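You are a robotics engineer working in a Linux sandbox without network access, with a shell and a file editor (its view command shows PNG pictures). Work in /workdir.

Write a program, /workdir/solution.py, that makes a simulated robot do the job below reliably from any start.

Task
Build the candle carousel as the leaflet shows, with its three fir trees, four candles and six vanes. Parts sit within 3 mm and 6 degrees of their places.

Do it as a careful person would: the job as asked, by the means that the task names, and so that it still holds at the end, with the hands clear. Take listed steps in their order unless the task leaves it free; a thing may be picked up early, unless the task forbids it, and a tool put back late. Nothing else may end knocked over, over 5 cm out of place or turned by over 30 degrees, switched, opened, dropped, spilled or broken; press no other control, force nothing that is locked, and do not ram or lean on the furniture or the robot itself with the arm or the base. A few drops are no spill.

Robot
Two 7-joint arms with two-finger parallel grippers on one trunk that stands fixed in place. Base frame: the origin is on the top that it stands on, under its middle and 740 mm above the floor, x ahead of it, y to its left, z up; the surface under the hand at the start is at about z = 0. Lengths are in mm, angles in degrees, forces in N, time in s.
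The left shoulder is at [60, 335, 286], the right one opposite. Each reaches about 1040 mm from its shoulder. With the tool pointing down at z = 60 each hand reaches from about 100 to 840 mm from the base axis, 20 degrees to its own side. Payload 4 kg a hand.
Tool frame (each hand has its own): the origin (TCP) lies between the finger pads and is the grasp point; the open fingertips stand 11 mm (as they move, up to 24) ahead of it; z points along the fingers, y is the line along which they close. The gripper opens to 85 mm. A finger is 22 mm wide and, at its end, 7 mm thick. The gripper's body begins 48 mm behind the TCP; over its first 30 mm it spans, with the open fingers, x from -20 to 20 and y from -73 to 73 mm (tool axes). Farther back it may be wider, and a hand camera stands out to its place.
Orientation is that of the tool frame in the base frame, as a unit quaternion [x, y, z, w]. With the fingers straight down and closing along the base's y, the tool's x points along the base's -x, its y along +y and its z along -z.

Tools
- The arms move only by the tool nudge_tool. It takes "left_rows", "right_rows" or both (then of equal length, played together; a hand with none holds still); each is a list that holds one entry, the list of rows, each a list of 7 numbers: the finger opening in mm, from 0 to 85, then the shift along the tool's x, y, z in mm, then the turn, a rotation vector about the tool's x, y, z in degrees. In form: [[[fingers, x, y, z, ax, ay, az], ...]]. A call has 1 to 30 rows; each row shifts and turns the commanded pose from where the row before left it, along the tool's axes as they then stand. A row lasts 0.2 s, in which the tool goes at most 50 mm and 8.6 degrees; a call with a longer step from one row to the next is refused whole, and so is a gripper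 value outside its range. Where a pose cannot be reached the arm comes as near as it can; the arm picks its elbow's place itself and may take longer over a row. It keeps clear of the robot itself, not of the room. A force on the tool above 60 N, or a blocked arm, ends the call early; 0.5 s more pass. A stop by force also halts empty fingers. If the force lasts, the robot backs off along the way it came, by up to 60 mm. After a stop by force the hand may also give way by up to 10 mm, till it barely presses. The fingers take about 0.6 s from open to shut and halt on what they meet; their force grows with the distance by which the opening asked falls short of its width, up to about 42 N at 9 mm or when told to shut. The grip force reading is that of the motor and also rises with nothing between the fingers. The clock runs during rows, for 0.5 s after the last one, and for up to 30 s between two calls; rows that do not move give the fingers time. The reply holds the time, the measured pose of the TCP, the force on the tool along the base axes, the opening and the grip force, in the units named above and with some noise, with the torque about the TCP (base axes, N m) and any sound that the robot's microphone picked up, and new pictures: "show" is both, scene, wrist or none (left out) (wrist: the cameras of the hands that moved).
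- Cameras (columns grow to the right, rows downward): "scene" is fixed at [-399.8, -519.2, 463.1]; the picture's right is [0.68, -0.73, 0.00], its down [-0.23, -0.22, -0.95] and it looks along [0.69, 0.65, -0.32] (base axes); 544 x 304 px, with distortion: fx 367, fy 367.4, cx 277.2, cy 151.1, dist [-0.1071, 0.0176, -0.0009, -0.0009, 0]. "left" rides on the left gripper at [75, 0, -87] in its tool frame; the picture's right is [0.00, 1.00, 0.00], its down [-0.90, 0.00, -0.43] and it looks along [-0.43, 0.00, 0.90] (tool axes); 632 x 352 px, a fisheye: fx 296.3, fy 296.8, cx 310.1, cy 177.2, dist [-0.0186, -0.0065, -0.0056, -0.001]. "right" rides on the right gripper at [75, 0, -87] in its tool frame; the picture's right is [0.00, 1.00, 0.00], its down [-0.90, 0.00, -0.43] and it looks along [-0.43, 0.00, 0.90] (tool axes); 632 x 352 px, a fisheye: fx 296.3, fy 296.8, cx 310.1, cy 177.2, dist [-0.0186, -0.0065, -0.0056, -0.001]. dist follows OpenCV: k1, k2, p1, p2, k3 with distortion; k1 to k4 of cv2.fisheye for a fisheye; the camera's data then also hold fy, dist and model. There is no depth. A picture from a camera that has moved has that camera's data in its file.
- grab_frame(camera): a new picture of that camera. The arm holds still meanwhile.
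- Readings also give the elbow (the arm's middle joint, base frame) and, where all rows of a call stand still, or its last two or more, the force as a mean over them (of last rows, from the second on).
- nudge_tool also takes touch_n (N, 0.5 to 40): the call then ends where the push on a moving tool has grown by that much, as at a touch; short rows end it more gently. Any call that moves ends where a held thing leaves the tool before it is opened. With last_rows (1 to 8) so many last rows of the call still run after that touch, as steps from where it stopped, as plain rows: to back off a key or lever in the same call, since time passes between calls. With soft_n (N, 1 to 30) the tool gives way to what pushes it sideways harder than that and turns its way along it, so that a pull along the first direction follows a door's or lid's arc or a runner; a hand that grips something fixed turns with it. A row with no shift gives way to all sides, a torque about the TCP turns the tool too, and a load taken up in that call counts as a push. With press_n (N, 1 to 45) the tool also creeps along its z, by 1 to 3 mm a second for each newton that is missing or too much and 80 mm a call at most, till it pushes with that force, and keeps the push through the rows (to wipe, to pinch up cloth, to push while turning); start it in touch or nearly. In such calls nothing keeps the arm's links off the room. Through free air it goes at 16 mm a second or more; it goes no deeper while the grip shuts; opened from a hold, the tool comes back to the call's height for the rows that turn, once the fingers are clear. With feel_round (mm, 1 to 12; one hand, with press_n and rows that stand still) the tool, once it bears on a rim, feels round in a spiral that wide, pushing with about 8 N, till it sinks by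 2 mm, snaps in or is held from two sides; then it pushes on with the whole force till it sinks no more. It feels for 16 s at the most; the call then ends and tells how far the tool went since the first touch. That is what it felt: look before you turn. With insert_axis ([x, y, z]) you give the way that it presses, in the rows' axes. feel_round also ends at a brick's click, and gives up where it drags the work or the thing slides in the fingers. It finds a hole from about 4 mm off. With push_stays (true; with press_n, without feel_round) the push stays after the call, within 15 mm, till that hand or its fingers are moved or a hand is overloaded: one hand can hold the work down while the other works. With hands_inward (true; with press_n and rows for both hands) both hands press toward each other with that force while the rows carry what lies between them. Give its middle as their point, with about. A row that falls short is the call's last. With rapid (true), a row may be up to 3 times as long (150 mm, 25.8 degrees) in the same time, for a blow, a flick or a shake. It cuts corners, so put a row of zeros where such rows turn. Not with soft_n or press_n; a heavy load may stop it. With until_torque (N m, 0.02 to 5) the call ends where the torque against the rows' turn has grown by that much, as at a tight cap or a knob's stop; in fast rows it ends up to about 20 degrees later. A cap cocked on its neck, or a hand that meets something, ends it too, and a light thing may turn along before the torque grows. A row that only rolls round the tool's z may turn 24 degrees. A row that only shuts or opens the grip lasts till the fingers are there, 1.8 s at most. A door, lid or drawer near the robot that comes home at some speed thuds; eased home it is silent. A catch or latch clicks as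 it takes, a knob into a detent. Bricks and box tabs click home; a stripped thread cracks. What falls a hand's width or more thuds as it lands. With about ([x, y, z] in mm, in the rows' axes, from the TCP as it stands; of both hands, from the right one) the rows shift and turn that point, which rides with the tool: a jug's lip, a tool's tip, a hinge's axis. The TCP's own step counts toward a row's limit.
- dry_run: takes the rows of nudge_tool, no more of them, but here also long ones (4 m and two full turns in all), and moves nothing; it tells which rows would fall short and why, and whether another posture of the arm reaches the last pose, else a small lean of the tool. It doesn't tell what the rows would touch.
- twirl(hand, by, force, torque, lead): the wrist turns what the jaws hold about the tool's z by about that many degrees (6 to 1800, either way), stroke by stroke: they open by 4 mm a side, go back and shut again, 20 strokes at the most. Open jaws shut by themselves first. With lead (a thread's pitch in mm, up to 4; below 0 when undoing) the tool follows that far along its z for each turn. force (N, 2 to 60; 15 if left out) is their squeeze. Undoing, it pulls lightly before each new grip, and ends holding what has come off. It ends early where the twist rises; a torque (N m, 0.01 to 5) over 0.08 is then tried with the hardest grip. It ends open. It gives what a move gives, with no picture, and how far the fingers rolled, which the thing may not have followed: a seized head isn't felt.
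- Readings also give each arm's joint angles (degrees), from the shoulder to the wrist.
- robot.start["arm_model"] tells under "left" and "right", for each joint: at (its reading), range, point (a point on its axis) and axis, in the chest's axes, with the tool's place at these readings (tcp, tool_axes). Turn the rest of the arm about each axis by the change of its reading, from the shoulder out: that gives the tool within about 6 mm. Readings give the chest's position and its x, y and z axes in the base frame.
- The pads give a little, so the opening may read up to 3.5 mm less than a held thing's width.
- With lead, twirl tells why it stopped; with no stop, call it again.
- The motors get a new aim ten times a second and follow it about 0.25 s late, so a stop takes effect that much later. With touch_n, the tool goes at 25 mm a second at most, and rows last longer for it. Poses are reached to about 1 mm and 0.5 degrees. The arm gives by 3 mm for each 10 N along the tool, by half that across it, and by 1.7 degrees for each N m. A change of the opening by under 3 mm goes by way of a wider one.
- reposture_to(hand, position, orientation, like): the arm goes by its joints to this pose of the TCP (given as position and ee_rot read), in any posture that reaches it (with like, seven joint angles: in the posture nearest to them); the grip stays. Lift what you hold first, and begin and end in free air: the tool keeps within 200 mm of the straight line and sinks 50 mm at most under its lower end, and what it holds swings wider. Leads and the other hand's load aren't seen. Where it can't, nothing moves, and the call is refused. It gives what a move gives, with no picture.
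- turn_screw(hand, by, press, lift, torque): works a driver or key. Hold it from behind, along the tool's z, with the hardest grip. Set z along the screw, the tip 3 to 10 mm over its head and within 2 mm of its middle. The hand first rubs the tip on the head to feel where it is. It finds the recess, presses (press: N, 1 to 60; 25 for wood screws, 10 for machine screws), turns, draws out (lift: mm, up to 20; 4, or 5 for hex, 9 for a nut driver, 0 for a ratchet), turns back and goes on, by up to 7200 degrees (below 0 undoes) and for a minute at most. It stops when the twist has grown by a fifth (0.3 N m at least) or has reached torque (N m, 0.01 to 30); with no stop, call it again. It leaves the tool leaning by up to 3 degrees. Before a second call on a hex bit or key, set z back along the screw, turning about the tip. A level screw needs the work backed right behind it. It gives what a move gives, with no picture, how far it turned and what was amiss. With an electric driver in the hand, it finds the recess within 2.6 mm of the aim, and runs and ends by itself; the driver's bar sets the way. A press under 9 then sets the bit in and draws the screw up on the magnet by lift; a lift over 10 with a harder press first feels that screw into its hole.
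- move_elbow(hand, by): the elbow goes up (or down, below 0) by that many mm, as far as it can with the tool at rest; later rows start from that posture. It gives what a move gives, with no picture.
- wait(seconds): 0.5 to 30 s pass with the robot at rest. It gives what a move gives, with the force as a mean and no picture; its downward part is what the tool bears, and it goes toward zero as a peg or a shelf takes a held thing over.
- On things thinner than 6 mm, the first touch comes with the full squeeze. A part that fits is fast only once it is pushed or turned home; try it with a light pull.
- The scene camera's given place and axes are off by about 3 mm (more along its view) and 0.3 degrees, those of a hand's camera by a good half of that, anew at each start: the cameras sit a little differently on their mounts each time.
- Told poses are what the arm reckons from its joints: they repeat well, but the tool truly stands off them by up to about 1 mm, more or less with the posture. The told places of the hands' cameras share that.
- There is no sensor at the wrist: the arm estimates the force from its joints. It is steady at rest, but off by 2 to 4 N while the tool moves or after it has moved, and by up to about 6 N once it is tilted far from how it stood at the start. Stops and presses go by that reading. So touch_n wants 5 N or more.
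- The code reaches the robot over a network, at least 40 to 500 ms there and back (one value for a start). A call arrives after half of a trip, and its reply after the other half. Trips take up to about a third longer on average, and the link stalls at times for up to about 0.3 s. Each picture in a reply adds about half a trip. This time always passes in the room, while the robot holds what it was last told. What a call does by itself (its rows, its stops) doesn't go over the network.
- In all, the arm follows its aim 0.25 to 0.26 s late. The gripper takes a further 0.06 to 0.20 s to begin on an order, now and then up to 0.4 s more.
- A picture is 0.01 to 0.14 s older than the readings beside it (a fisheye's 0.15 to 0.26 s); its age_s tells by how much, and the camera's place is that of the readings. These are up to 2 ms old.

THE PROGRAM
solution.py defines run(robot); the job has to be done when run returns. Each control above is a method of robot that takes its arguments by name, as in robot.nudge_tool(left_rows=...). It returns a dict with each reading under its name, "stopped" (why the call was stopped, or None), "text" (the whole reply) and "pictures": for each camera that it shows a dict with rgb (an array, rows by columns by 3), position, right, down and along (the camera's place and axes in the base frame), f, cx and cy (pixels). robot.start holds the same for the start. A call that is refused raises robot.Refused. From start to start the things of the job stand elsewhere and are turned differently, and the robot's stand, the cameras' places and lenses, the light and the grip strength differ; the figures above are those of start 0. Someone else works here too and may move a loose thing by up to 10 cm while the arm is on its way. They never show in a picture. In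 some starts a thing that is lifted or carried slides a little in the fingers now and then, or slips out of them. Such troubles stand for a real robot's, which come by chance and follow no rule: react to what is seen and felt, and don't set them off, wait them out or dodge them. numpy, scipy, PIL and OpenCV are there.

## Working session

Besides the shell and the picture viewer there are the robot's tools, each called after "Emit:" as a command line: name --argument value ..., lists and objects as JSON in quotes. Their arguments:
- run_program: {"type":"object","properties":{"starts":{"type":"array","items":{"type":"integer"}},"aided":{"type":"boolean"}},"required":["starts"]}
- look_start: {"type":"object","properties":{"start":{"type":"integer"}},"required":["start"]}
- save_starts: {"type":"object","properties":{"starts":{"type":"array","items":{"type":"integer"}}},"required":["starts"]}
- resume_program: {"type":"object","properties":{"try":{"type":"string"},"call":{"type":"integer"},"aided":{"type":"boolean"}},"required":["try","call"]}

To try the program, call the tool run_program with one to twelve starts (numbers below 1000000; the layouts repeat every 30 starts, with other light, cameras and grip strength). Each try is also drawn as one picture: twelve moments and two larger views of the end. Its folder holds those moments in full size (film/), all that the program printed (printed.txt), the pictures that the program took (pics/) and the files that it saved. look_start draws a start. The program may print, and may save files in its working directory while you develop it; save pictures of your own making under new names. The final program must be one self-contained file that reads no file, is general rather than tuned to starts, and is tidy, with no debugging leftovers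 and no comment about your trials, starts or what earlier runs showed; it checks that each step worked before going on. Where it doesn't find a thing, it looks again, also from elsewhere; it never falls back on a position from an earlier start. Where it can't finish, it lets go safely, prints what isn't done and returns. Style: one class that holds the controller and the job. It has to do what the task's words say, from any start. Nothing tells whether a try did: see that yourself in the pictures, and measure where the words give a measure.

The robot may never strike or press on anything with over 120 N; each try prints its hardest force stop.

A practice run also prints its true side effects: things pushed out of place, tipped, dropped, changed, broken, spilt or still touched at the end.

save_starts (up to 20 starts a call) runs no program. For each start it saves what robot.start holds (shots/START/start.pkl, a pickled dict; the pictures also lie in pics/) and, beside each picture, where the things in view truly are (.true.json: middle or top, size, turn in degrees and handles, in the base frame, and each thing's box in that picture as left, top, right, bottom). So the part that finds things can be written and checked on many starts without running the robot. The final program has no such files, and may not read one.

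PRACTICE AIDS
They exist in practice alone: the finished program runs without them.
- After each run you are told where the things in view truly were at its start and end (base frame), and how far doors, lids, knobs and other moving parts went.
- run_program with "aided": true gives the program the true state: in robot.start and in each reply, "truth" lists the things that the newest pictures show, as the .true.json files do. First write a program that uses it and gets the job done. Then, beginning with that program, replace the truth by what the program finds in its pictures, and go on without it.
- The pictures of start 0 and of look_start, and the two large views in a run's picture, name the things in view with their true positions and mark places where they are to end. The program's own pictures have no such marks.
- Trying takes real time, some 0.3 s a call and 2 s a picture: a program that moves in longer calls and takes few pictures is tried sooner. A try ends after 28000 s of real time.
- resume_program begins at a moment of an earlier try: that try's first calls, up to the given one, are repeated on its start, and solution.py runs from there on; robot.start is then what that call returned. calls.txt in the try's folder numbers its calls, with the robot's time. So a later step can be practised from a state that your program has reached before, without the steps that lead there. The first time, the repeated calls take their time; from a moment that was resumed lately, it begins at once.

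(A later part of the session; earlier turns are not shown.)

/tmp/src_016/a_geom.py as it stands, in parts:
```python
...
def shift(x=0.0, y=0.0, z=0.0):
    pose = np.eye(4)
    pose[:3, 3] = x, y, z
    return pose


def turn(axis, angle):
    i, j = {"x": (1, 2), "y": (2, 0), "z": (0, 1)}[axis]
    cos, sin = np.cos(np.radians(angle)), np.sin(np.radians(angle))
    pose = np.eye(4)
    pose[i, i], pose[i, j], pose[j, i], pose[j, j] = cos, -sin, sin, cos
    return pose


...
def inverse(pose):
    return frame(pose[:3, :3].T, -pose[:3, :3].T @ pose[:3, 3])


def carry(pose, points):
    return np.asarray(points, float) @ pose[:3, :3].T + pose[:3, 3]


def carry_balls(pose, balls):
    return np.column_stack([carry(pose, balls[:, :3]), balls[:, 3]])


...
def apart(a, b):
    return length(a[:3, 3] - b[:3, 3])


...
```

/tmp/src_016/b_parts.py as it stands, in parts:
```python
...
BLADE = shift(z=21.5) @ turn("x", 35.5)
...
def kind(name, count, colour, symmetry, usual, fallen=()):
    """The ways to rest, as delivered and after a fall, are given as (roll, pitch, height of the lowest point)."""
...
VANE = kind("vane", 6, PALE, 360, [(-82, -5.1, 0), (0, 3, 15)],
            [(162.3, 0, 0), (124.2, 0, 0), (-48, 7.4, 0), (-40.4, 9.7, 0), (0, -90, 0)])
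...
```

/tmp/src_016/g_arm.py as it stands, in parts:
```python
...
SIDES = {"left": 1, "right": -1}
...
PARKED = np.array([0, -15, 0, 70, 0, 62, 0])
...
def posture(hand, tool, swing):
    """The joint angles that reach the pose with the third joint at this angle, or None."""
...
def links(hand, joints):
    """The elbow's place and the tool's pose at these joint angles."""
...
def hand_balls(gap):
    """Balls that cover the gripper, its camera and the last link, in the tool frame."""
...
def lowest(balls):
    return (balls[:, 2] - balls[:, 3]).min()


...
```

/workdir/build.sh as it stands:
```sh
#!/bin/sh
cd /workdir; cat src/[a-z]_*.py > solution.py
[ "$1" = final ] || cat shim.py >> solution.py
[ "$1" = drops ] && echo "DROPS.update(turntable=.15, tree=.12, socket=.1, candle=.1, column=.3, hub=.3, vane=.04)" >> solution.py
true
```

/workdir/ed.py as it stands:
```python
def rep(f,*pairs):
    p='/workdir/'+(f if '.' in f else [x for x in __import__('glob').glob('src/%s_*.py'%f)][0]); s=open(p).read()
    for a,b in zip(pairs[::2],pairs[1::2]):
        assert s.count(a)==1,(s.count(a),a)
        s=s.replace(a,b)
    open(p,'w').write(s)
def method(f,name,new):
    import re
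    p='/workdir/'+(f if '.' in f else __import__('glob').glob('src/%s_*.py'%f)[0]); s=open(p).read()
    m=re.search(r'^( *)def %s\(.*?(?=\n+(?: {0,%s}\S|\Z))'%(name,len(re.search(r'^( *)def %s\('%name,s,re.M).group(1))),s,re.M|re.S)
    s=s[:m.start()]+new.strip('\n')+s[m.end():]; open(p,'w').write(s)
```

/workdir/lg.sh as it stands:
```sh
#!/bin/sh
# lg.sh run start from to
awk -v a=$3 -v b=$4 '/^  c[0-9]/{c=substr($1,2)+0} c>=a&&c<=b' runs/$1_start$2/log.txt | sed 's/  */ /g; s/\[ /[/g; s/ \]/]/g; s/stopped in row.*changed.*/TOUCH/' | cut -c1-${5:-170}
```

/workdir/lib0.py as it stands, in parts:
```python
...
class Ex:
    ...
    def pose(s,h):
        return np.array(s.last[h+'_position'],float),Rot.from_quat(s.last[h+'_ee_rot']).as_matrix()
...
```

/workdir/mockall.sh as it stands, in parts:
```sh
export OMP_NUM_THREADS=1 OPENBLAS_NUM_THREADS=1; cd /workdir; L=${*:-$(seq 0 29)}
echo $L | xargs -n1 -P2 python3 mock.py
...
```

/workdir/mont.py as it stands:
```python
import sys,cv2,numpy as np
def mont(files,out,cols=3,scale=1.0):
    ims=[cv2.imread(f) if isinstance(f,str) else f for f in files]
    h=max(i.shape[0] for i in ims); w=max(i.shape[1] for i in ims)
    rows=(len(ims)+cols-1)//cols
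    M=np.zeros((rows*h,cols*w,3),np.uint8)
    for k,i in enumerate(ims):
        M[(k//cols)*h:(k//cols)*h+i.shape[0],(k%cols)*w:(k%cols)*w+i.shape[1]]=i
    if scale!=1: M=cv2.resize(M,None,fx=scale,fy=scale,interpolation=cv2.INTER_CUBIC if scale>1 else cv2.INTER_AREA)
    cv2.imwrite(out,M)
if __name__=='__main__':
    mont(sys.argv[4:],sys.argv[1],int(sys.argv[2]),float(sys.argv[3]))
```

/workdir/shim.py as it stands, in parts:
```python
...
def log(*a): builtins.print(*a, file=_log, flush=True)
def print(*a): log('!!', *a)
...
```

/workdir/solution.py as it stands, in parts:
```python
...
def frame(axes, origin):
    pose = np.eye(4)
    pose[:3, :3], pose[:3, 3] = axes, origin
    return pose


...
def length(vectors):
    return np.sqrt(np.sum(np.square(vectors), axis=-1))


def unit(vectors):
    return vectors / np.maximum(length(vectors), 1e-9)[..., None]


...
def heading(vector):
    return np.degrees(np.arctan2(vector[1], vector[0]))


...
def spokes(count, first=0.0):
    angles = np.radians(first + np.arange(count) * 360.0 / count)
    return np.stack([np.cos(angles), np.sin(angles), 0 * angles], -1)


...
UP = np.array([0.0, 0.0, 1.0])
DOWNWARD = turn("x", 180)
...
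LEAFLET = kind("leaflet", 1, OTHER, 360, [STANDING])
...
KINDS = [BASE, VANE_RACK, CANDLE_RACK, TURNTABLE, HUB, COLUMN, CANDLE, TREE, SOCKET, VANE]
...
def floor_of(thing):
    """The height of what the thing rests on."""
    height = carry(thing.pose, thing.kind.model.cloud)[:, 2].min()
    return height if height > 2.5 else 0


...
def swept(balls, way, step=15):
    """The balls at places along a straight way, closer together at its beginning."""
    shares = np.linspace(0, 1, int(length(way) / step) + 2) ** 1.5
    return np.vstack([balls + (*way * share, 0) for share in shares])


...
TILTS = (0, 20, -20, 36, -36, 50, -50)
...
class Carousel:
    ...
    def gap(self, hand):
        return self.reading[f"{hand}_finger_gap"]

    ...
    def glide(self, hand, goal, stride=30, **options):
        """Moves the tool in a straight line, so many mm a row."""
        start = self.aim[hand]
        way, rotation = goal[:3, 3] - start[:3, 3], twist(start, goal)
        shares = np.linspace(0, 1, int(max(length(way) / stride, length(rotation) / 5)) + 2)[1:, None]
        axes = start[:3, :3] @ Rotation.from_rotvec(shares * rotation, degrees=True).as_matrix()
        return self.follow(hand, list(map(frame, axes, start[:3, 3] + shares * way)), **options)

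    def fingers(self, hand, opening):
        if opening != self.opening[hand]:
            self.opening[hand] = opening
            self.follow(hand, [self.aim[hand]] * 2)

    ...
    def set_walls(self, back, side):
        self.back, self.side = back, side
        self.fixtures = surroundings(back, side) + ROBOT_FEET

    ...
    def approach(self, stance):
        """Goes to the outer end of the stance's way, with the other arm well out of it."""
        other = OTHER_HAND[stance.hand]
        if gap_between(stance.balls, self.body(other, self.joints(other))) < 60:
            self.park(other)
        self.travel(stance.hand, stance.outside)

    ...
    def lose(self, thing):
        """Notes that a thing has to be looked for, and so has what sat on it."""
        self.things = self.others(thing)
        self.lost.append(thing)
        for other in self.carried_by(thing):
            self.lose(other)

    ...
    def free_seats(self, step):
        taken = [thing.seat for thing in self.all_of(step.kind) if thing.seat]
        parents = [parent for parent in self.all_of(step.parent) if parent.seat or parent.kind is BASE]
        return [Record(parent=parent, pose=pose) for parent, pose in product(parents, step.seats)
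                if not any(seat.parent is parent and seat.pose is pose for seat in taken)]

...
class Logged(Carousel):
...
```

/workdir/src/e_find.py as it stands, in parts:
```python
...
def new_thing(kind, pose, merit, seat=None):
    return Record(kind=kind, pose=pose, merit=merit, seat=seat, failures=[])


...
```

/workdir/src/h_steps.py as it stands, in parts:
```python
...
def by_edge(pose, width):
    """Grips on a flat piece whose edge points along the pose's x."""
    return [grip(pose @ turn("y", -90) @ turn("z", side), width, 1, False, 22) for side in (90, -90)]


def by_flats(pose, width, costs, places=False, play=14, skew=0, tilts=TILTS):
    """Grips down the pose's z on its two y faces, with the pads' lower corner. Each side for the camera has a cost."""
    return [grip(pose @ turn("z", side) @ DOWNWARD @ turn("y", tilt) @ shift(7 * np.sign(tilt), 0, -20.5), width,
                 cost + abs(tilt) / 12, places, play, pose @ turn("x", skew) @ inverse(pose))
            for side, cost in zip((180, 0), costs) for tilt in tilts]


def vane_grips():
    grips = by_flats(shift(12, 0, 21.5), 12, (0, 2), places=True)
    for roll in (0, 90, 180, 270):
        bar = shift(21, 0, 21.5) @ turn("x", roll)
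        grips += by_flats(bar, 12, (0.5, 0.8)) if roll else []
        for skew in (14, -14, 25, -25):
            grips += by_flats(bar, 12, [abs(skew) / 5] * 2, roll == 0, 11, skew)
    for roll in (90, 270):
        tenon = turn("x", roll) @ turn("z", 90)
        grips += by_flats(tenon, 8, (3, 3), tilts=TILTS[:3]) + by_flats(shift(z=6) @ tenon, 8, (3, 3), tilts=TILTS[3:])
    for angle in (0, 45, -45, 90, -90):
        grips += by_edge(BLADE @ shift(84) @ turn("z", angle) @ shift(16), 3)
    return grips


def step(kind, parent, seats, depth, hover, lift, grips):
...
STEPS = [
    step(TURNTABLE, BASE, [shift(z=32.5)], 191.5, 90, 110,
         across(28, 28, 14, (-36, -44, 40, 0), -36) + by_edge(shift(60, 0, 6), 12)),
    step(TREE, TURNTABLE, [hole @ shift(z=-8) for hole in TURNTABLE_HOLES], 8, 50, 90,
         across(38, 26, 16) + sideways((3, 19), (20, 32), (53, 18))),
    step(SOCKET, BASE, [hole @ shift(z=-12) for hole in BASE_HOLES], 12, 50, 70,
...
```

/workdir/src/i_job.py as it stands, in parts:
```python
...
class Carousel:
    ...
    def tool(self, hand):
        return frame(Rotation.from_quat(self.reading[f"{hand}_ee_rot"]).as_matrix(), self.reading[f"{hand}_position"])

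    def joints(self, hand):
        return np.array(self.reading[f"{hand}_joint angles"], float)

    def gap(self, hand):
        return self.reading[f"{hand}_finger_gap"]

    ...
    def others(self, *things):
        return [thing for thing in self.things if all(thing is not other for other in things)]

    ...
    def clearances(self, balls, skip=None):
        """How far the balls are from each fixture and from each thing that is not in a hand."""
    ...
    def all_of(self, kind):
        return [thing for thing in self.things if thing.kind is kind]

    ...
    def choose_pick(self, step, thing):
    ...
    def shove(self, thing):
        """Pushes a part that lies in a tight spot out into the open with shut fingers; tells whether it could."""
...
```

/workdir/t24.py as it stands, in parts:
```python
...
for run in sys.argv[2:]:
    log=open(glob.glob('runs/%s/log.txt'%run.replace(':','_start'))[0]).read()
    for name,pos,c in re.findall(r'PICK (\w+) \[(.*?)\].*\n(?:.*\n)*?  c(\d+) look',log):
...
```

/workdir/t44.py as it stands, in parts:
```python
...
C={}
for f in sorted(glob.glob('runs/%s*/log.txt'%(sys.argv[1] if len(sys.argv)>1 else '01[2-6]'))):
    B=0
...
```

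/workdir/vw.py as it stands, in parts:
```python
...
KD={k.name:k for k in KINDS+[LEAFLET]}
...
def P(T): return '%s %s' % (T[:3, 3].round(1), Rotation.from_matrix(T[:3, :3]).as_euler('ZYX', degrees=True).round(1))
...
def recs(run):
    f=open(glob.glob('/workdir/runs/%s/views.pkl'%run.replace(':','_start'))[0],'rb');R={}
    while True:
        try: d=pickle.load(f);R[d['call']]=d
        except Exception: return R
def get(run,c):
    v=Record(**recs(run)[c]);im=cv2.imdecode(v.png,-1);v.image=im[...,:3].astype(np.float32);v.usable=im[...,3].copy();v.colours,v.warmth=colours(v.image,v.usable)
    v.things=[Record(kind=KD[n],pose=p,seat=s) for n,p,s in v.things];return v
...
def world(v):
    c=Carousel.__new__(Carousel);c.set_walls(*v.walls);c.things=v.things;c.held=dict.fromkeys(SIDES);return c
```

View /workdir/runs/017_start145/film.png

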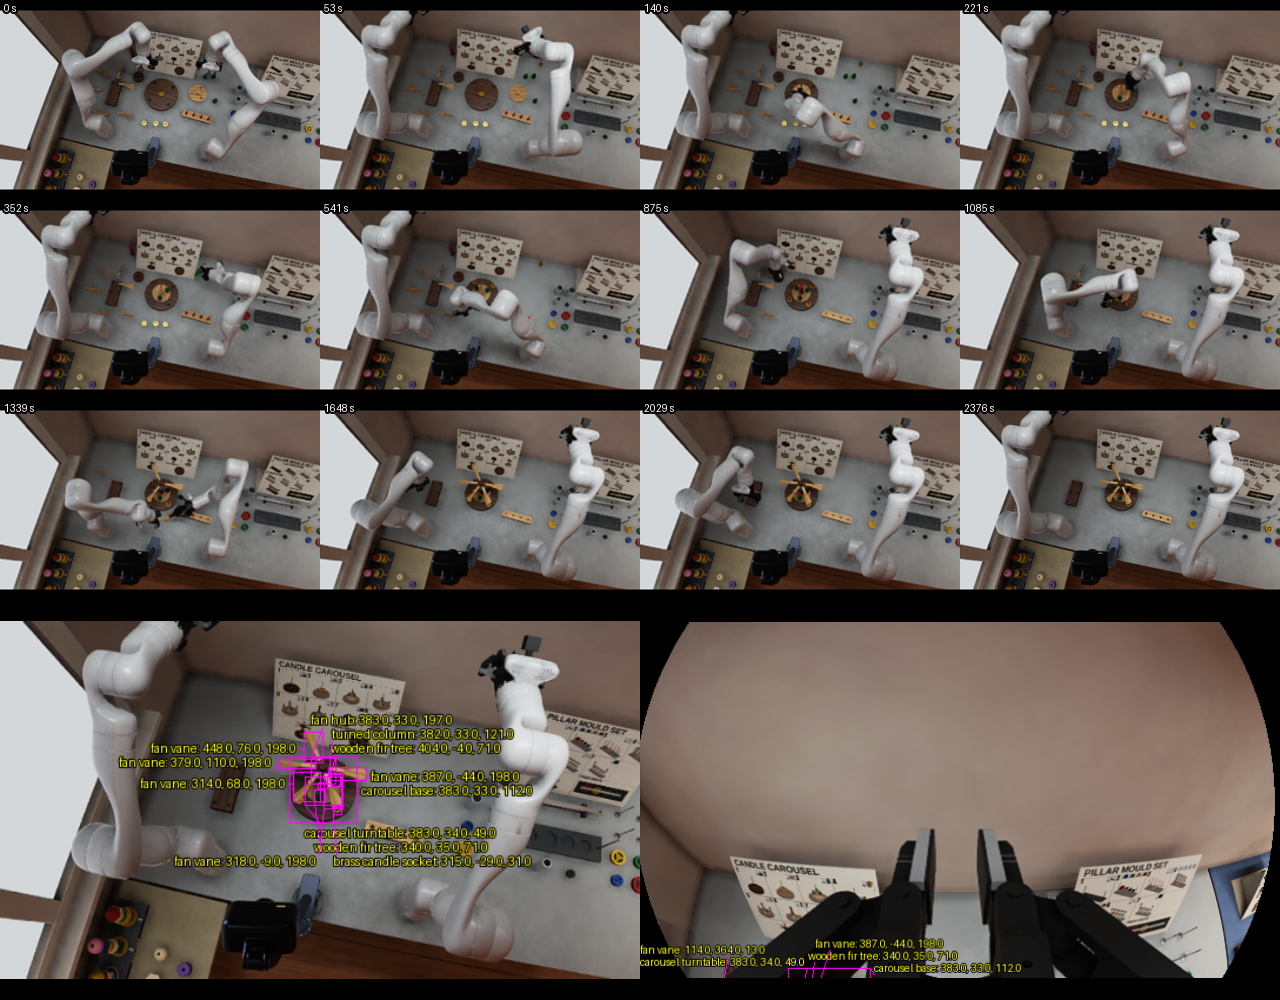

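View /workdir/v/a.png

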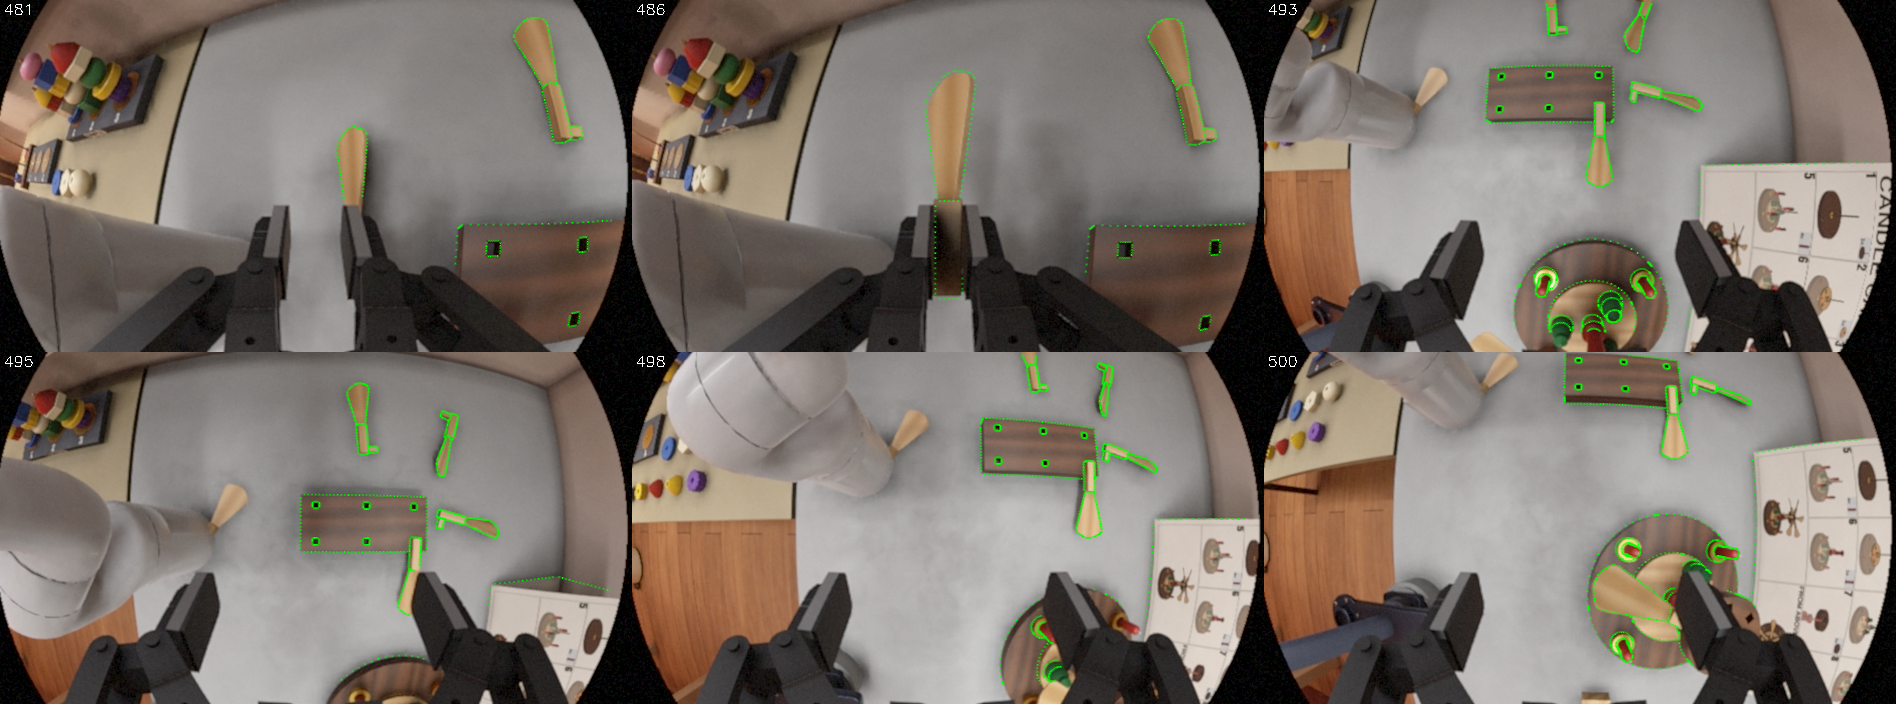

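```bash
cd /workdir && sh lg.sh 017 71 220 240 200; echo; sh lg.sh 017 98 628 645 200;  sh lg.sh 017 98 700 722 160 | grep -v '^ c' ; echo; sh lg.sh 017 149 42 51 200
```

```text
 c220 508s r rep [310.6 -91.2 157.9] err [-0.7 -0.3 0.2] F [0.5 1.1 -2.4] gap 31.7 
 c221 look r
 locate candle merit 0.81 [311. -91.3 7.8] [-0. 0. 0.] d [0.4 -0. -0.1] [0. -0. 0.]
 c222 510s r gl [311. -91.3 157.8] err [0.1 -0.1 -0.] F [-1.3 1.1 -1.6] gap 31.7 
 c223 514s r gl {'touch_n': 9} [311. -91.3 77.8] err [0.1 -0.4 -0.1] F [1.3 0.2 2.] gap 31.7 
 c224 516s r gl [311. -91.3 77.8] err [0.3 -0.2 0.3] F [1.2 0.2 1.5] gap 14.0 
 c225 518s r gl [311. -91.3 157.8] err [0.1 -0.3 0.3] F [0.4 -0.4 -0.2] gap 14.0 
 c226 look r
 grip candle merit 0.89 at [-1. 0.5 69.8] d [-1. 0.5 -0.2] [-0.4 -0.4 -0.]
PUT candle right [335.4 12. 96.5] [-85.2 -0.4 -179.6] cost 0.3
 c227 522s r rep [335.4 12. 168.] err [0.2 0.6 -0.] F [-1.6 -1. 0.7] gap 14.0 
 c228 look r
 grip candle merit 0.81 at [-9.4 -0.4 77.7] d [-8.4 -0.9 7.9] [-0.2 -15.7 0.]
 locate socket merit 0.84 [335.6 11.8 16.9] [4.8 -0. -0.] d [0.3 -0.6 0.2] [0. -0. -0.]
 c229 look r
 grip candle merit 0.72 at [-8.4 -0.5 78.1] d [1. -0.1 0.4] [0. 0.4 -0.]
PUT candle right [323.3 16.3 104.4] [-25.4 -15.7 -179.4] cost 0.2
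 c230 528s r rep [309.3 24. 175.9] err [-0.2 0.3 0.] F [1.1 0.1 -1.2] gap 14.0 
 c231 look r
 grip candle merit 0.78 at [-15.7 0.2 86.9] d [-7.3 0.7 8.8] [0.6 -3.7 0.2]
 locate socket merit 0.95 [335.8 12.5 17.3] [4.8 -0. -0.] d [0.2 0.7 0.4] [-0. 0. 0.]
 c232 530s r gl [323.3 18.8 143.6] err [-0.1 -0.5 0.3] F [0.1 0.3 -0.8] gap 14.0 
 c233 534s r gl {'touch_n': 7} [323.3 18.8 127.6] err [0.5 -0.1 -0.9] F [-1. 0.5 0.5] gap 14.0 
 c234 536s r gl {'touch_n': 9} [323.3 18.8 109.] err [0.4 0.3 3.7] F [0.2 0.1 1.5] gap 14.0 TOUCH
 LOWERED candle height -0.4 calls 3 off [-0.3 -0.5]
 c235 538s r gl [323.3 18.8 112.7] err [0.3 0.3 -0.1] F [0.5 -0.1 0.7] gap 23.8 
 c236 539s r gl [323.3 18.8 142.7] err [-0.3 -0.1 -0.3] F [0.2 1.9 -1.7] gap 23.8 
 c237 look r
 locate candle merit 0.10 [335.8 12.5 25.8] [64.8 -0. -0.] d [0. 0. 0.] [0. 0. 0.]
!! Setback: the candle is not where it should be
 c238 542s r gl [323.3 18.8 194.2] err [0. 0.1 0.3] F [0. 0. -1.6] gap 23.8 
SEEK candle [335.8 12.5 25.8] [64.8 -0. -0.]
 c239 546s r rep [352.6 -5.5 212.9] err [0.4 0.2 0.4] F [0.3 -1.4 0.3] gap 23.8 
 c240 550s r rep [390.4 -15.2 250.] err [0.2 -0. -0.1] F [0.1 1.6 -0.9] gap 23.8 

 c628 1235s l rep [312.9 152.7 242.1] err [0.4 -0.2 0.3] F [-1. 1. -0.6] gap 12.8 
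 c629 1238s l rep [216.6 71.2 231.7] err [0.1 -0.2 -0.1] F [-0.9 1.3 0.8] gap 12.8 
 c630 1240s r rep [223.3 -233.3 138.4] err [-0.4 -0.5 0.6] F [2. 2. -0.2] gap 18.8 
 c631 1242s r rep [194.4 -225.6 150.9] err [0.3 -0.2 0.9] F [2.1 0.2 -0.9] gap 18.8 
 c632 1243s r rep [181.2 -216.9 164.7] err [-0. -0.2 0.1] F [1.3 -0.8 0.3] gap 18.8 
 c633 1245s r rep [172.5 -195.9 182.8] err [0.2 -0.2 0.1] F [0.3 -0.5 -0.3] gap 18.8 
 c634 1247s r rep [198.4 -163.3 208.6] err [-0.5 -0.2 0.5] F [0.1 -0.3 -0.5] gap 18.8 
 c635 1248s r rep [199. -96.2 253.9] err [-0.2 -0.2 0.] F [0.6 -1.5 0.1] gap 18.8 
 c636 1250s r rep [152.8 -19.9 316.5] err [-0.3 0.3 -0.2] F [0.4 -0.5 0.] gap 18.8 
 c637 1251s r gl [152.8 -19.9 316.5] err [0.2 -0.2 0.] F [0. -0.6 -0.1] gap 24.9 
 c638 look l
 grip vane merit 0.83 at [23.5 -21.4 17.2] d [2.4 0.1 -4.1] [0.8 6.1 -0.2]
 c639 look r
 c640 1254s r gl [151.2 -23.7 308.1] err [0.6 -0.6 0.1] F [0.5 -0.2 0.2] gap 24.9 
 c641 1257s r gl {'touch_n': 9} [175.2 10.6 265.2] err [-5.9 -7. 11.1] F [-0.3 -1. -0.7] gap 24.9 
!! Setback: the right hand did not get to its goal: 
 c642 1258s r gl [145.3 -30.7 319.3] err [0. 0.6 0.4] F [-0.9 0.4 -0.6] gap 24.9 
 c643 look l
 grip vane merit 0.80 at [23.5 -21.4 17.] d [0. 0. -0.2] [0.1 0.1 0.]
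MEET left ['[189.1 -72.2 104.8] [125. 17.3 180.]', '[235.2 -137.8 103.2] [17.6 53.1 -111.4]'] cpu 9.9
 noroute left [14.7 12.7 -1.7 127.8 -46. 65.4 -41.8] [76.9 24.3 0. 124.6 23.5 16.2 136.4] [(21, 16), (22, -6), (25, 17), (33, -11), (34, 18)] arm -36 goal -36
 c644 1272s r rep [307.9 -32.1 459.8] err [0.6 -0.4 -0.3] F [0.4 -0.4 0.1] gap 24.9 
 c645 1276s r rep [442.7 -151.8 596.1] err [-0.3 -0.1 0.2] F [-1.5 -1. -1.2] gap 24.9 
!! Setback: the vane left the left hand
SEEK vane [177.8 -47.8 160.4] [-88.4 -30.6 -72.8]

 c42 113s r rep [378. 1.7 271.2] err [-0.2 -0.3 -0.1] F [-0.1 -0.1 -0.9] gap 28.0 
 c43 116s r rep [319.4 87.2 354.] err [0. 0.2 -0.1] F [1.1 -1.4 -0.9] gap 28.0 
 c44 look r
 grip turntable merit 0.85 at [16.4 -0. 35.] d [0.1 0.1 -0.2] [-0. -0.1 0.]
 locate base merit 0.72 [326.4 87. -0.1] [-1.4 0. -0.] d [-0.3 0.2 -0.5] [-0. 0. 0.1]
 c45 119s r gl [320.1 87.5 270.9] err [-0.6 -0.3 -0.9] F [-0.8 0.7 0.2] gap 28.0 
 c46 122s r gl {'touch_n': 7} [320.1 87.5 254.9] err [-0.1 0. 0.1] F [-0.4 2.1 0.4] gap 28.0 
 c47 128s r gl {'touch_n': 9} [320.1 87.5 105.3] err [-0. 0.2 -1.4] F [-2.2 0.7 2.7] gap 28.0 !!arm 4
 c48 131s r gl {'touch_n': 9} [320.1 87.5 65.4] err [-0. -0.3 4.8] F [-1.9 -0.7 2.4] gap 28.0 TOUCH
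 LOWERED turntable height -0.2 calls 4 off [0. -0.3]
 c49 132s r gl [320.1 87.5 70.2] err [1.2 -0.1 -0.1] F [-0.9 -0.4 1.5] gap 38.0 !!arm -19
 c50 133s r gl [320.1 87.5 100.2] err [1.2 -0.4 -0.1] F [0.7 0.2 -0.8] gap 38.0 !!arm 0
 c51 look r
 locate turntable merit 0.85 [327.6 87.2 32.1] [118.7 0. 0.] d [0.5 -0.1 -0.3] [-0. 0. 0.1]
```

```bash
cd /workdir && cat > t45.py <<'E'
import os; os.environ['OMP_NUM_THREADS']=os.environ['OPENBLAS_NUM_THREADS']='1'
from vw import *
import re,time
A=lambda s:np.array(s.split(),float)
name,seed,N=sys.argv[1],int(sys.argv[2]),int(sys.argv[3]);K=KD[name];st=[s for s in STEPS if s.kind is K][0]
rng=np.random.default_rng(seed)
runs=sorted(glob.glob('runs/01[5-7]*'))
class Done(Exception): pass
def stop(*a): raise Done
from collections import Counter
C=Counter()
for it in range(N):
    d=runs[rng.integers(len(runs))];run=os.path.basename(d).replace('_start',':');recs.cache_clear()
    pts=[];h=None
    for l in open(d+'/log.txt'):
        m=re.match(r'  c(\d+) look (\w)',l)
        if m: look,lh=int(m[1]),m[2]
        if l.startswith(' grip '+name): h=lh
        if l.startswith((' LOWERED','!! Setback','PICK')): h=None
        m=re.match(r'  c(\d+) \S+ (\w) rep +\[(.*?)\]',l)
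        if m and m[2]==h and look<1100: pts.append((look,A(m[3])))
    look,p=pts[rng.integers(len(pts))]
    v=get(run,look);c=world(v);c.aim={h:links(h,PARKED)[1] for h in SIDES};c.reading={**{h+'_joint angles':PARKED for h in SIDES},**{h+'_finger_gap':30 for h in SIDES}}
    c.things=c.others(min(c.all_of(K),key=lambda t:apart(t.pose,v.tool@inverse(v.held[v.hand][1]))))
    for t in c.things: t.seat=None
    c.outlook=lambda s,h,g:2 if g.places else 18;c.fingers=stop
    rests=[r for r in K.usual+K.fallen if carry(r,K.model.cloud)[:,2].min()<1]
    if K is VANE: rests=[rests[i] for i in (0,0,1,1,1,2,3,4)]
    for k in range(300):
        T=shift(*(p[:2]+rng.normal(0,65,2)))@turn('z',rng.uniform(0,360))@rests[rng.integers(len(rests))]
        if c.clearances(carry_balls(T,K.model.balls))[[*range(1,9),*range(13,13+len(c.things))]].min()>-2: break
    else: continue
    t=new_thing(K,T,1);c.things.append(t);t0=time.time()
    r=c.choose_pick(st,t)
    if r: res='pick %d'%r[0].cost if r[0].cost>5 else 'pick'
    else:
        try: res='none' if not c.shove(t) else 'shove'
        except Done: res='shove'
    C[res]+=1
    if res!='pick':
        g=c.clearances(carry_balls(T,K.model.balls),t);print(it,run,look,res,P(T),[(i if i<13 else c.things[i-13].kind.name,round(g[i])) for i in np.flatnonzero(g<30).tolist()[1:]],'%.0fs'%(time.time()-t0),flush=True)
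print(C)
E
(timeout 560 python3 t45.py vane 1 100 > /tmp/a1.txt 2>&1 &  timeout 560 python3 t45.py vane 2 100 > /tmp/a2.txt 2>&1; wait); cat /tmp/a1.txt /tmp/a2.txt
```

```text
6 015:89 358 pick 7 [ 417.2 -286.7   20.4] [-57.7   0.  124.2] [(5, 2)] 0s
Traceback (most recent call last):
  File "/workdir/t45.py", line 22, in <module>
    look,p=pts[rng.integers(len(pts))]
               ~~~~~~~~~~~~^^^^^^^^^^
  File "numpy/random/_generator.pyx", line 677, in numpy.random._generator.Generator.integers
  File "numpy/random/_bounded_integers.pyx", line 1334, in numpy.random._bounded_integers._rand_int64
ValueError: high <= 0
Traceback (most recent call last):
  File "/workdir/t45.py", line 24, in <module>
    c.things=c.others(min(c.all_of(K),key=lambda t:apart(t.pose,v.tool@inverse(v.held[v.hand][1]))))
                      ~~~^^^^^^^^^^^^^^^^^^^^^^^^^^^^^^^^^^^^^^^^^^^^^^^^^^^^^^^^^^^^^^^^^^^^^^^^^^
  File "/workdir/t45.py", line 24, in <lambda>
    c.things=c.others(min(c.all_of(K),key=lambda t:apart(t.pose,v.tool@inverse(v.held[v.hand][1]))))
                                                                               ~~~~~~~~~~~~~~^^^
TypeError: 'NoneType' object is not subscriptable
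```

```bash
cd /workdir && python3 - <<'E'
from ed import *
rep('t45.py',"    look,p=pts[","    if not pts: continue\n    look,p=pts[","        if l.startswith(' grip '+name): h=lh","        if l.startswith(' grip '+name): h=lh;gl=look","pts.append((look,","pts.append((gl,")
E
(timeout 560 python3 t45.py vane 1 100 > /tmp/a1.txt 2>&1 &  timeout 560 python3 t45.py vane 2 100 > /tmp/a2.txt 2>&1; wait); cat /tmp/a1.txt /tmp/a2.txt
```

```text
6 015:89 358 pick 7 [ 417.2 -286.7   20.4] [-57.7   0.  124.2] [(5, 2)] 0s
27 016:61 574 pick 6 [201.3 126.1   3.3] [100.    9.7 -40.4] [] 1s
33 016:72 496 pick 6 [441.3 140.7   3.5] [ 49.4   7.4 -48. ] [('vane rack', 21)] 1s
48 017:149 572 pick 7 [108.7  45.3  28. ] [138.3   0.  162.3] [(7, 14)] 1s
57 017:149 572 shove [175.9  78.3   3.5] [-74.4   7.4 -48. ] [('base', 7), ('candle rack', 4), ('socket', 24)] 3s
63 016:118 388 pick 6 [ 423.7 -117.7    3.5] [-65.1   7.4 -48. ] [('leaflet', 7), ('base', 2), ('candle', 22), ('socket', 18)] 2s
89 017:71 679 pick 7 [141.3 116.6  20.4] [-142.1    0.   124.2] [(7, 5)] 0s
94 016:112 514 pick 9 [170.2 291.5   3.3] [ 69.7   9.7 -40.4] [] 1s
99 016:70 636 pick 7 [ 75.  -71.5  28. ] [-129.9    0.   162.3] [(7, 6)] 1s
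Counter({'pick': 88, 'pick 7': 4, 'pick 6': 3, 'shove': 1, 'pick 9': 1})
2 017:91 651 pick 7 [322.3 -90.   28. ] [-38.8   0.  162.3] [('base', 4), ('socket', 29)] 1s
7 016:72 527 none [256.2 -69.5  28. ] [ 81.6  -0.  162.3] [('base', 3)] 10s
13 017:71 437 pick 7 [265.4  43.9  28. ] [-61.4   0.  162.3] [('base', 12), ('candle rack', 14), ('socket', 26), ('candle', 28)] 1s
18 015:84 432 shove [291.3   9.8  28. ] [-138.7    0.   162.3] [('base', 4), ('candle', 21), ('socket', 14)] 2s
47 016:70 732 pick 5 [ 147.9 -275.5   28. ] [-116.1    0.   162.3] [(9, -7)] 0s
53 015:83 707 shove [434.2 445.7  28. ] [ 71.4   0.  162.3] [('vane rack', 1)] 2s
58 015:69 362 pick 8 [279.3 -21.   28. ] [-107.5    0.   162.3] [('base', 0), ('candle rack', 11)] 1s
63 015:86 357 pick 7 [217.  618.2  20.4] [ 74.5   0.  124.2] [('base', 17)] 0s
70 016:62 409 pick 8 [287.5 140.9   3.5] [-72.2   7.4 -48. ] [('base', 15), ('socket', 26)] 2s
72 017:149 485 pick 5 [206.1 347.3   3.5] [139.5   7.4 -48. ] [(11, 21), ('vane rack', 13)] 1s
82 016:119 443 pick 7 [361.6 -29.   28. ] [ 12.    0.  162.3] [('base', -1), ('socket', 27)] 1s
99 017:100 508 pick 6 [186.9 -33.9   3.5] [123.5   7.4 -48. ] [(7, 30)] 1s
Counter({'pick': 86, 'pick 7': 4, 'shove': 2, 'pick 5': 2, 'pick 8': 2, 'none': 1, 'pick 6': 1})
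```

```bash
cd /workdir && python3 - <<'E'
from ed import *
rep('h','''        grips += by_edge(BLADE @ shift(84) @ turn("z", angle) @ shift(16), 3)
''','''        grips += by_edge(BLADE @ shift(84) @ turn("z", angle) @ shift(16), 3)
    for roll in (10, -162, 160):
        grips += by_flats(BLADE @ shift(92) @ turn("x", roll) @ shift(z=-4), 38, (10, 10), skew=0.1)
''')
E
cat > t46.py <<'E'
from vw import *
v=get('017:145',[k for k in recs('017:145') if k<690][-1]);c=world(v);c.aim={h:links(h,PARKED)[1] for h in SIDES};c.reading={**{h+'_joint angles':PARKED for h in SIDES},**{h+'_finger_gap':30 for h in SIDES}}
for t in c.things: t.failures=[]
t=[t for t in c.all_of(VANE) if not t.seat][0];print(P(t.pose))
c.outlook=lambda s,h,g:2 if g.places else 18
g,s=c.choose_pick(STEPS[-1],t);print(g.width,g.cost,s.hand,P(s.tool),s.cost,s.joints,[lowest(carry_balls(s.tool,hand_balls(x))) for x in (g.width,g.opening)])
for r in VANE.usual+VANE.fallen:
    print(carry(r@BLADE,[(93,20,0),(93,-20,0)]).round(1).tolist())
E
python3 t46.py
```

```text
[ 80.9 327.1  28.4] [ 53.8  -0.  162.3]Traceback (most recent call last):
  File "/workdir/t46.py", line 6, in <module>
    g,s=c.choose_pick(STEPS[-1],t);print(g.width,g.cost,s.hand,P(s.tool),s.cost,s.joints,[lowest(carry_balls(s.tool,hand_balls(x))) for x in (g.width,g.opening)])
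    ^^^
TypeError: cannot unpack non-iterable NoneType object
```

```bash
cd /workdir && cat > t46.py <<'E'
from vw import *
v=get('017:145',[k for k in recs('017:145') if k<690][-1]);c=world(v);c.aim={h:links(h,PARKED)[1] for h in SIDES};c.reading={**{h+'_joint angles':PARKED for h in SIDES},**{h+'_finger_gap':30 for h in SIDES}}
for t in c.things: t.failures=[]
t=[t for t in c.all_of(VANE) if not t.seat][0];print(P(t.pose),v.walls)
for g in STEPS[-1].grips:
  if g.width>30:
    T=t.pose@g.pose
    if T[2,2]>-.35 or abs(T[2,1])>.1: continue
    T=shift(z=3)@T
    r=c.clearances(carry_balls(T,hand_balls(g.opening)),t)
    print(P(T),[(i,round(r[i])) for i in np.flatnonzero(r<5).tolist()],[(h,s) for h in SIDES for s in(0,30,-30) if posture(h,T,s) is not None and posture(h,shift(z=70)@T,s) is not None])
for r in VANE.usual+VANE.fallen:
    print(carry(r@BLADE,[(93,20,0),(93,-20,0)]).round(1).tolist())
E
python3 t46.py
```

```text
[ 80.9 327.1  28.4] [ 53.8  -0.  162.3] (np.float64(752.0), np.float64(642.0))
[140.  397.9  27.4] [-126.2    0.  -177.8] [(11, -42), (12, -20)] []
[140.2 398.3  28.5] [-127.   -20.  -177.7] [(11, -9)] []
[139.7 397.6  28.5] [-125.4   20.  -177.7] [(11, -71), (12, -102)] [('right', 0), ('right', 30), ('right', -30)]
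[143.8 403.   27.6] [-127.8  -36.  -177.3] [(0, 5), (3, -34)] [('left', 30), ('left', -30)]
[136.2 392.7  27.6] [-124.6   36.  -177.3] [(0, 5), (11, -73), (12, -58)] [('right', 0), ('right', 30), ('right', -30)]
[146.7 406.9  25.4] [-128.8  -49.9 -176.6] [(0, 4), (3, -44)] [('left', 30), ('left', -30)]
[133.4 388.8  25.4] [-123.6   49.9 -176.6] [(0, 4), (11, -63), (12, -2)] [('right', 0), ('right', 30), ('right', -30)]
[140.  397.9  27.4] [ 53.8  -0.  177.8] [(11, -4), (12, -20)] []
[139.7 397.6  28.5] [ 54.6 -20.  177.7] [(11, -59), (12, -102)] [('right', 0), ('right', 30), ('right', -30)]
[140.2 398.3  28.5] [ 53.   20.  177.7] [] []
[136.2 392.7  27.6] [ 55.4 -36.  177.3] [(0, 5), (11, -73), (12, -58)] [('right', 0), ('right', 30), ('right', -30)]
[143.8 403.   27.6] [ 52.2  36.  177.3] [(0, 5), (3, -34)] [('left', 0), ('left', 30), ('left', -30)]
[133.4 388.8  25.4] [ 56.4 -49.9 176.6] [(0, 4), (11, -67), (12, -2)] [('right', 0), ('right', 30), ('right', -30)]
[146.7 406.9  25.4] [ 51.2  49.9 176.6] [(0, 4), (3, -44)] [('left', 0), ('left', 30), ('left', -30)]
[[93.7, 35.1, 0.9], [91.1, 7.5, 29.8]]
[[94.6, 16.3, 43.4], [93.4, -16.3, 20.2]]
[[93.0, -25.6, 1.4], [93.0, 12.5, 13.7]]
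[[93.0, -36.5, 15.3], [93.0, 1.0, 1.4]]
[[93.5, 35.5, 1.5], [94.6, -3.5, 10.0]]
[[94.1, 33.9, 2.1], [94.7, -6.0, 5.4]]
[[-33.1, 16.3, 99.0], [-9.9, -16.3, 99.0]]
```

```bash
cd /workdir && python3 - <<'E'
from ed import *
rep('h','''    for roll in (10, -162, 160):
        grips += by_flats(BLADE @ shift(92) @ turn("x", roll) @ shift(z=-4), 38, (10, 10), skew=0.1)
''','')
method('i','shove','''
    def ways_into_the_open(self, thing):
        """The free ways along which a part in a tight spot can slide, those that give it most room first."""
        balls = carry_balls(thing.pose, thing.kind.model.balls) + (0, 0, 5, 0)

        def room(moved):
            return np.append(self.clearances(moved, thing)[1:], ((moved[:, 0].min() + 80) / 3, 45))

        needed = np.minimum(room(balls), 0) - 3
        ways = [way * reach for way, reach in product(spokes(36), (40, 80, 130))
                if (room(swept(balls, way * reach)) > needed).all()]
        ways.sort(key=lambda way: length(way) / 10 - room(balls + (*way, 0)).min())
        return ways[:20] if room(balls).min() < 35 else []

    def shove(self, thing):
        """Slides a part out of a tight spot with shut fingers; tells whether it could.

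        They push it from behind or, where they cannot get there, press lightly on its front end and drag it.
        """
        cloud, ways = carry(thing.pose, thing.kind.model.cloud), self.ways_into_the_open(thing)
        for drags, way, tilt, hand, facing in product((False, True), ways, TILTS, SIDES, range(0, 360, 90)):
            rear, front = cloud[np.argsort(cloud @ way)[[0, -1]]]
            end = cloud[length((cloud - front)[:, :2]) < 35]
            x, y, _ = end.mean(0) if drags else rear - 20 * unit(way)
            tool = shift(x, y) @ turn("z", heading(way) + facing) @ DOWNWARD @ turn("y", tilt)
            tool = tool @ shift(10 * np.sign(tilt) * drags, 0, -22)
            height = end[:, 2].max() if drags else floor_of(thing)
            tool = shift(z=height + 2.5 - lowest(carry_balls(tool, hand_balls(0)))) @ tool
            stance = self.stance(hand, tool, [0], UP * 60)
            if (stance and self.stance(hand, tool, [0], way, skip=thing)
                    and self.stance(hand, shift(*way) @ tool, [0], UP * 60, skip=thing)):
                break
        else:
            return False
        self.attempt = thing, stance
        self.fingers(hand, 0)
        self.approach(stance)
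        self.lose(thing)
        self.way_out[hand], thing.failures = stance.way, []
        if self.glide(hand, shift(z=-20 * drags) @ tool, 3, touch_n=7) == drags:
            self.glide(hand, shift(z=-2 * drags) @ self.aim[hand])
            self.glide(hand, shift(*way) @ self.aim[hand], 5, touch_n=9 + 9 * drags)
        return True
''')
E
cat > mkres.py <<'E'
# appends a state restorer to solution.py: python3 mkres.py RUN LOOKCALL
from vw import *
v=get(sys.argv[1],int(sys.argv[2]))
S=[(t.kind.name,t.pose.round(5).tolist(),t.seat) for t in v.things]
open('solution.py','a').write('''
STATE=%r
WALLS=%r
def _survey(s):
    s.set_walls(*WALLS); KD={k.name:k for k in KINDS+[LEAFLET]}
    s.opening={h:round(s.gap(h)) for h in SIDES}
    s.things=[new_thing(KD[n],frame(Rotation.from_matrix(np.array(p)[:3,:3]).as_matrix(),np.array(p)[:3,3]),.8) for n,p,_ in STATE]
    for st in STEPS:
        for t,(_,_,seat) in zip(s.things,STATE):
            if t.kind is st.kind and seat: t.seat=min(s.free_seats(st),key=lambda q:apart(q.parent.pose@q.pose,t.pose))
Logged.survey=_survey
'''%(S,tuple(map(float,v.walls))))
E
./build.sh; python3 mkres.py 017:145 $(grep -a ' look' runs/017_start145/log.txt | awk '{sub("c","",$1); if ($1+0<=690) x=$1} END {print x}'); sed -n '688,693p' runs/017_start145/calls.txt | cut -c1-150; sh lg.sh 017 145 688 691 120
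```

```text
688 1502.8 s nudge_tool
689 1503.8 s nudge_tool
690 1505.4 s nudge_tool
691 1508.2 s reposture_to
692 1510.8 s reposture_to
693 1513.4 s reposture_to
 c688 1503s l gl [348.5 11.1 254.5] err [-0.5 0.1 0.] F [-0.8 -1.1 0.1] gap 22.0 
 c689 look l
 locate vane merit 0.79 [359.6 18.1 181.] [-146.7 -0. -0.] d [0.9 0.7 -1.3] [0. 0. 0.3]
 c690 1505s l gl [348.5 11.1 300.] err [-0.1 -0.3 0.7] F [-1.1 -1.3 0.6] gap 22.0 
!! nopick vane [80.9 327.1 28.4] [53.8 -0. 162.3]
!! SHOVE vane [80.9 327.1 28.4] [53.8 -0. 162.3] False cpu 0
!! Setback: no hand can get at the vane
SEEK vane [80.9 327.1 28.4] [53.8 -0. 162.3]
 c691 1508s r rep [535.9 -337. 301.8] err [-0. -0.4 0.6] F [-2. -0.9 0.2] gap 18.7 
```

Emit:
resume_program --try "017_start145" --call 690

```text
start 145: the program crashed; ended at 1506 s after 0 calls; force stops 0; side effects: none; picture: runs/018_start145/film.png
truly, at the start (base frame, mm): carousel base middle [383.0, 33.0, 112.0], turned -92.0 degrees; carousel turntable middle [445.0, -212.0, 17.0], turned 102.0 degrees; wooden fir tree middle [589.0, -300.0, 35.0], turned 87.0 degrees; wooden fir tree middle [574.0, -243.0, 35.0], turned 159.0 degrees; wooden fir tree middle [410.0, -334.0, 35.0], turned -169.0 degrees; brass candle socket middle [159.0, 100.0, 15.0], turned -1.0 degrees; small red candle middle [281.0, -157.0, 47.0], turned -94.0 degrees; brass candle socket middle [173.0, 26.0, 15.0], turned -35.0 degrees; small red candle middle [278.0, -207.0, 47.0], turned -94.0 degrees; brass candle socket middle [181.0, -37.0, 15.0], turned 38.0 degrees; small red candle middle [275.0, -256.0, 47.0], turned -94.0 degrees; brass candle socket middle [697.0, -339.0, 15.0], turned -69.0 degrees; small red candle middle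 [272.0, -306.0, 47.0], turned -94.0 degrees; turned column middle [651.0, 311.0, 55.0], turned -104.0 degrees; fan hub middle [479.0, 220.0, 21.0], turned -169.0 degrees; fan vane middle [325.0, 512.0, 11.0], turned 94.0 degrees
truly, at the end (base frame, mm): carousel base middle [383.0, 33.0, 112.0], turned -92.0 degrees; carousel turntable middle [383.0, 34.0, 49.0], turned 179.0 degrees; wooden fir tree middle [406.0, 71.0, 71.0], turned 22.0 degrees; wooden fir tree middle [404.0, -4.0, 71.0], turned 6.0 degrees; wooden fir tree middle [340.0, 35.0, 71.0], turned -49.0 degrees; brass candle socket middle [320.0, 101.0, 31.0], turned 112.0 degrees; small red candle middle [315.0, -28.0, 63.0], turned -66.0 degrees; brass candle socket middle [451.0, 96.0, 31.0], turned 52.0 degrees; small red candle middle [446.0, -33.0, 63.0], turned -96.0 degrees; brass candle socket middle [446.0, -34.0, 31.0], turned -9.0 degrees; small red candle middle [319.0, 101.0, 63.0], turned 6.0 degrees; brass candle socket middle [315.0, -29.0, 31.0], turned -9.0 degrees; small red candle middle [451.0, 97.0, 63.0], turned -126.0 degrees; turned column middle [382.0, 33.0, 121.0], turned -100.0 degrees; fan hub middle [383.0, 33.0, 197.0], turned 153.0 degrees; fan vane middle [379.0, 110.0, 198.0], turned 93.0 degrees
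Traceback (most recent call last):
  File "solution.py", line 1836, in run
    c = Logged(robot)
  File "solution.py", line 1776, in __init__
    s.shots = open('views.pkl', 'wb'); s.t0 = time.time(); s.rng = np.random.default_rng(int(robot.start['pictures']['left']['rgb'].sum())); super().__init__(robot); log('offsets', s.offsets)
                                                                                             ~~~~~~~~~~~~~~~~~~~~~~~^^^^^^^^
KeyError: 'left'
```

```bash
cd /workdir && head -1 runs/017_start145/log.txt; cat >> mkres.py <<'E'
off=open('runs/%s/log.txt'%sys.argv[1].replace(':','_start')).readline()[8:].replace('array','np.array')
open('solution.py','a').write('''
OFFS=%s
def mount_offset(p): return OFFS[p['hand']]
_run=run
def run(robot):
    robot.start['pictures']={h:dict(hand=h,rgb=np.zeros(3)) for h in SIDES}; _run(robot)
'''%off)
E
./build.sh; python3 mkres.py 017:145 689
```

```text
offsets {'left': array([ 0.7, -2.6, -0.8]), 'right': array([ 1.1, -1.2, -1.5])}
```

Emit:
resume_program --try "017_start145" --call 690

```text
start 145: the program ran to its end; ended at 2055 s after 213 calls; force stops 0; side effects: none; picture: runs/019_start145/film.png
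truly, at the start (base frame, mm): carousel base middle [383.0, 33.0, 112.0], turned -92.0 degrees; carousel turntable middle [445.0, -212.0, 17.0], turned 102.0 degrees; wooden fir tree middle [589.0, -300.0, 35.0], turned 87.0 degrees; wooden fir tree middle [574.0, -243.0, 35.0], turned 159.0 degrees; wooden fir tree middle [410.0, -334.0, 35.0], turned -169.0 degrees; brass candle socket middle [159.0, 100.0, 15.0], turned -1.0 degrees; small red candle middle [281.0, -157.0, 47.0], turned -94.0 degrees; brass candle socket middle [173.0, 26.0, 15.0], turned -35.0 degrees; small red candle middle [278.0, -207.0, 47.0], turned -94.0 degrees; brass candle socket middle [181.0, -37.0, 15.0], turned 38.0 degrees; small red candle middle [275.0, -256.0, 47.0], turned -94.0 degrees; brass candle socket middle [697.0, -339.0, 15.0], turned -69.0 degrees; small red candle middle [272.0, -306.0, 47.0], turned -94.0 degrees; turned column middle [651.0, 311.0, 55.0], turned -104.0 degrees; fan hub middle [479.0, 220.0, 21.0], turned -169.0 degrees; fan vane middle [325.0, 512.0, 11.0], turned 94.0 degrees
truly, at the end (base frame, mm): carousel base middle [383.0, 33.0, 112.0], turned -92.0 degrees; carousel turntable middle [383.0, 34.0, 49.0], turned 179.0 degrees; wooden fir tree middle [406.0, 71.0, 71.0], turned 22.0 degrees; wooden fir tree middle [404.0, -4.0, 71.0], turned 6.0 degrees; wooden fir tree middle [340.0, 35.0, 71.0], turned -49.0 degrees; brass candle socket middle [320.0, 101.0, 31.0], turned 112.0 degrees; small red candle middle [315.0, -28.0, 63.0], turned -66.0 degrees; brass candle socket middle [451.0, 96.0, 31.0], turned 52.0 degrees; small red candle middle [446.0, -33.0, 63.0], turned -96.0 degrees; brass candle socket middle [446.0, -34.0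, 31.0], turned -9.0 degrees; small red candle middle [319.0, 101.0, 63.0], turned 6.0 degrees; brass candle socket middle [315.0, -29.0, 31.0], turned -9.0 degrees; small red candle middle [451.0, 97.0, 63.0], turned -126.0 degrees; turned column middle [382.0, 33.0, 121.0], turned -100.0 degrees; fan hub middle [383.0, 33.0, 197.0], turned 153.0 degrees; fan vane middle [379.0, 110.0, 198.0], turned 93.0 degrees
```

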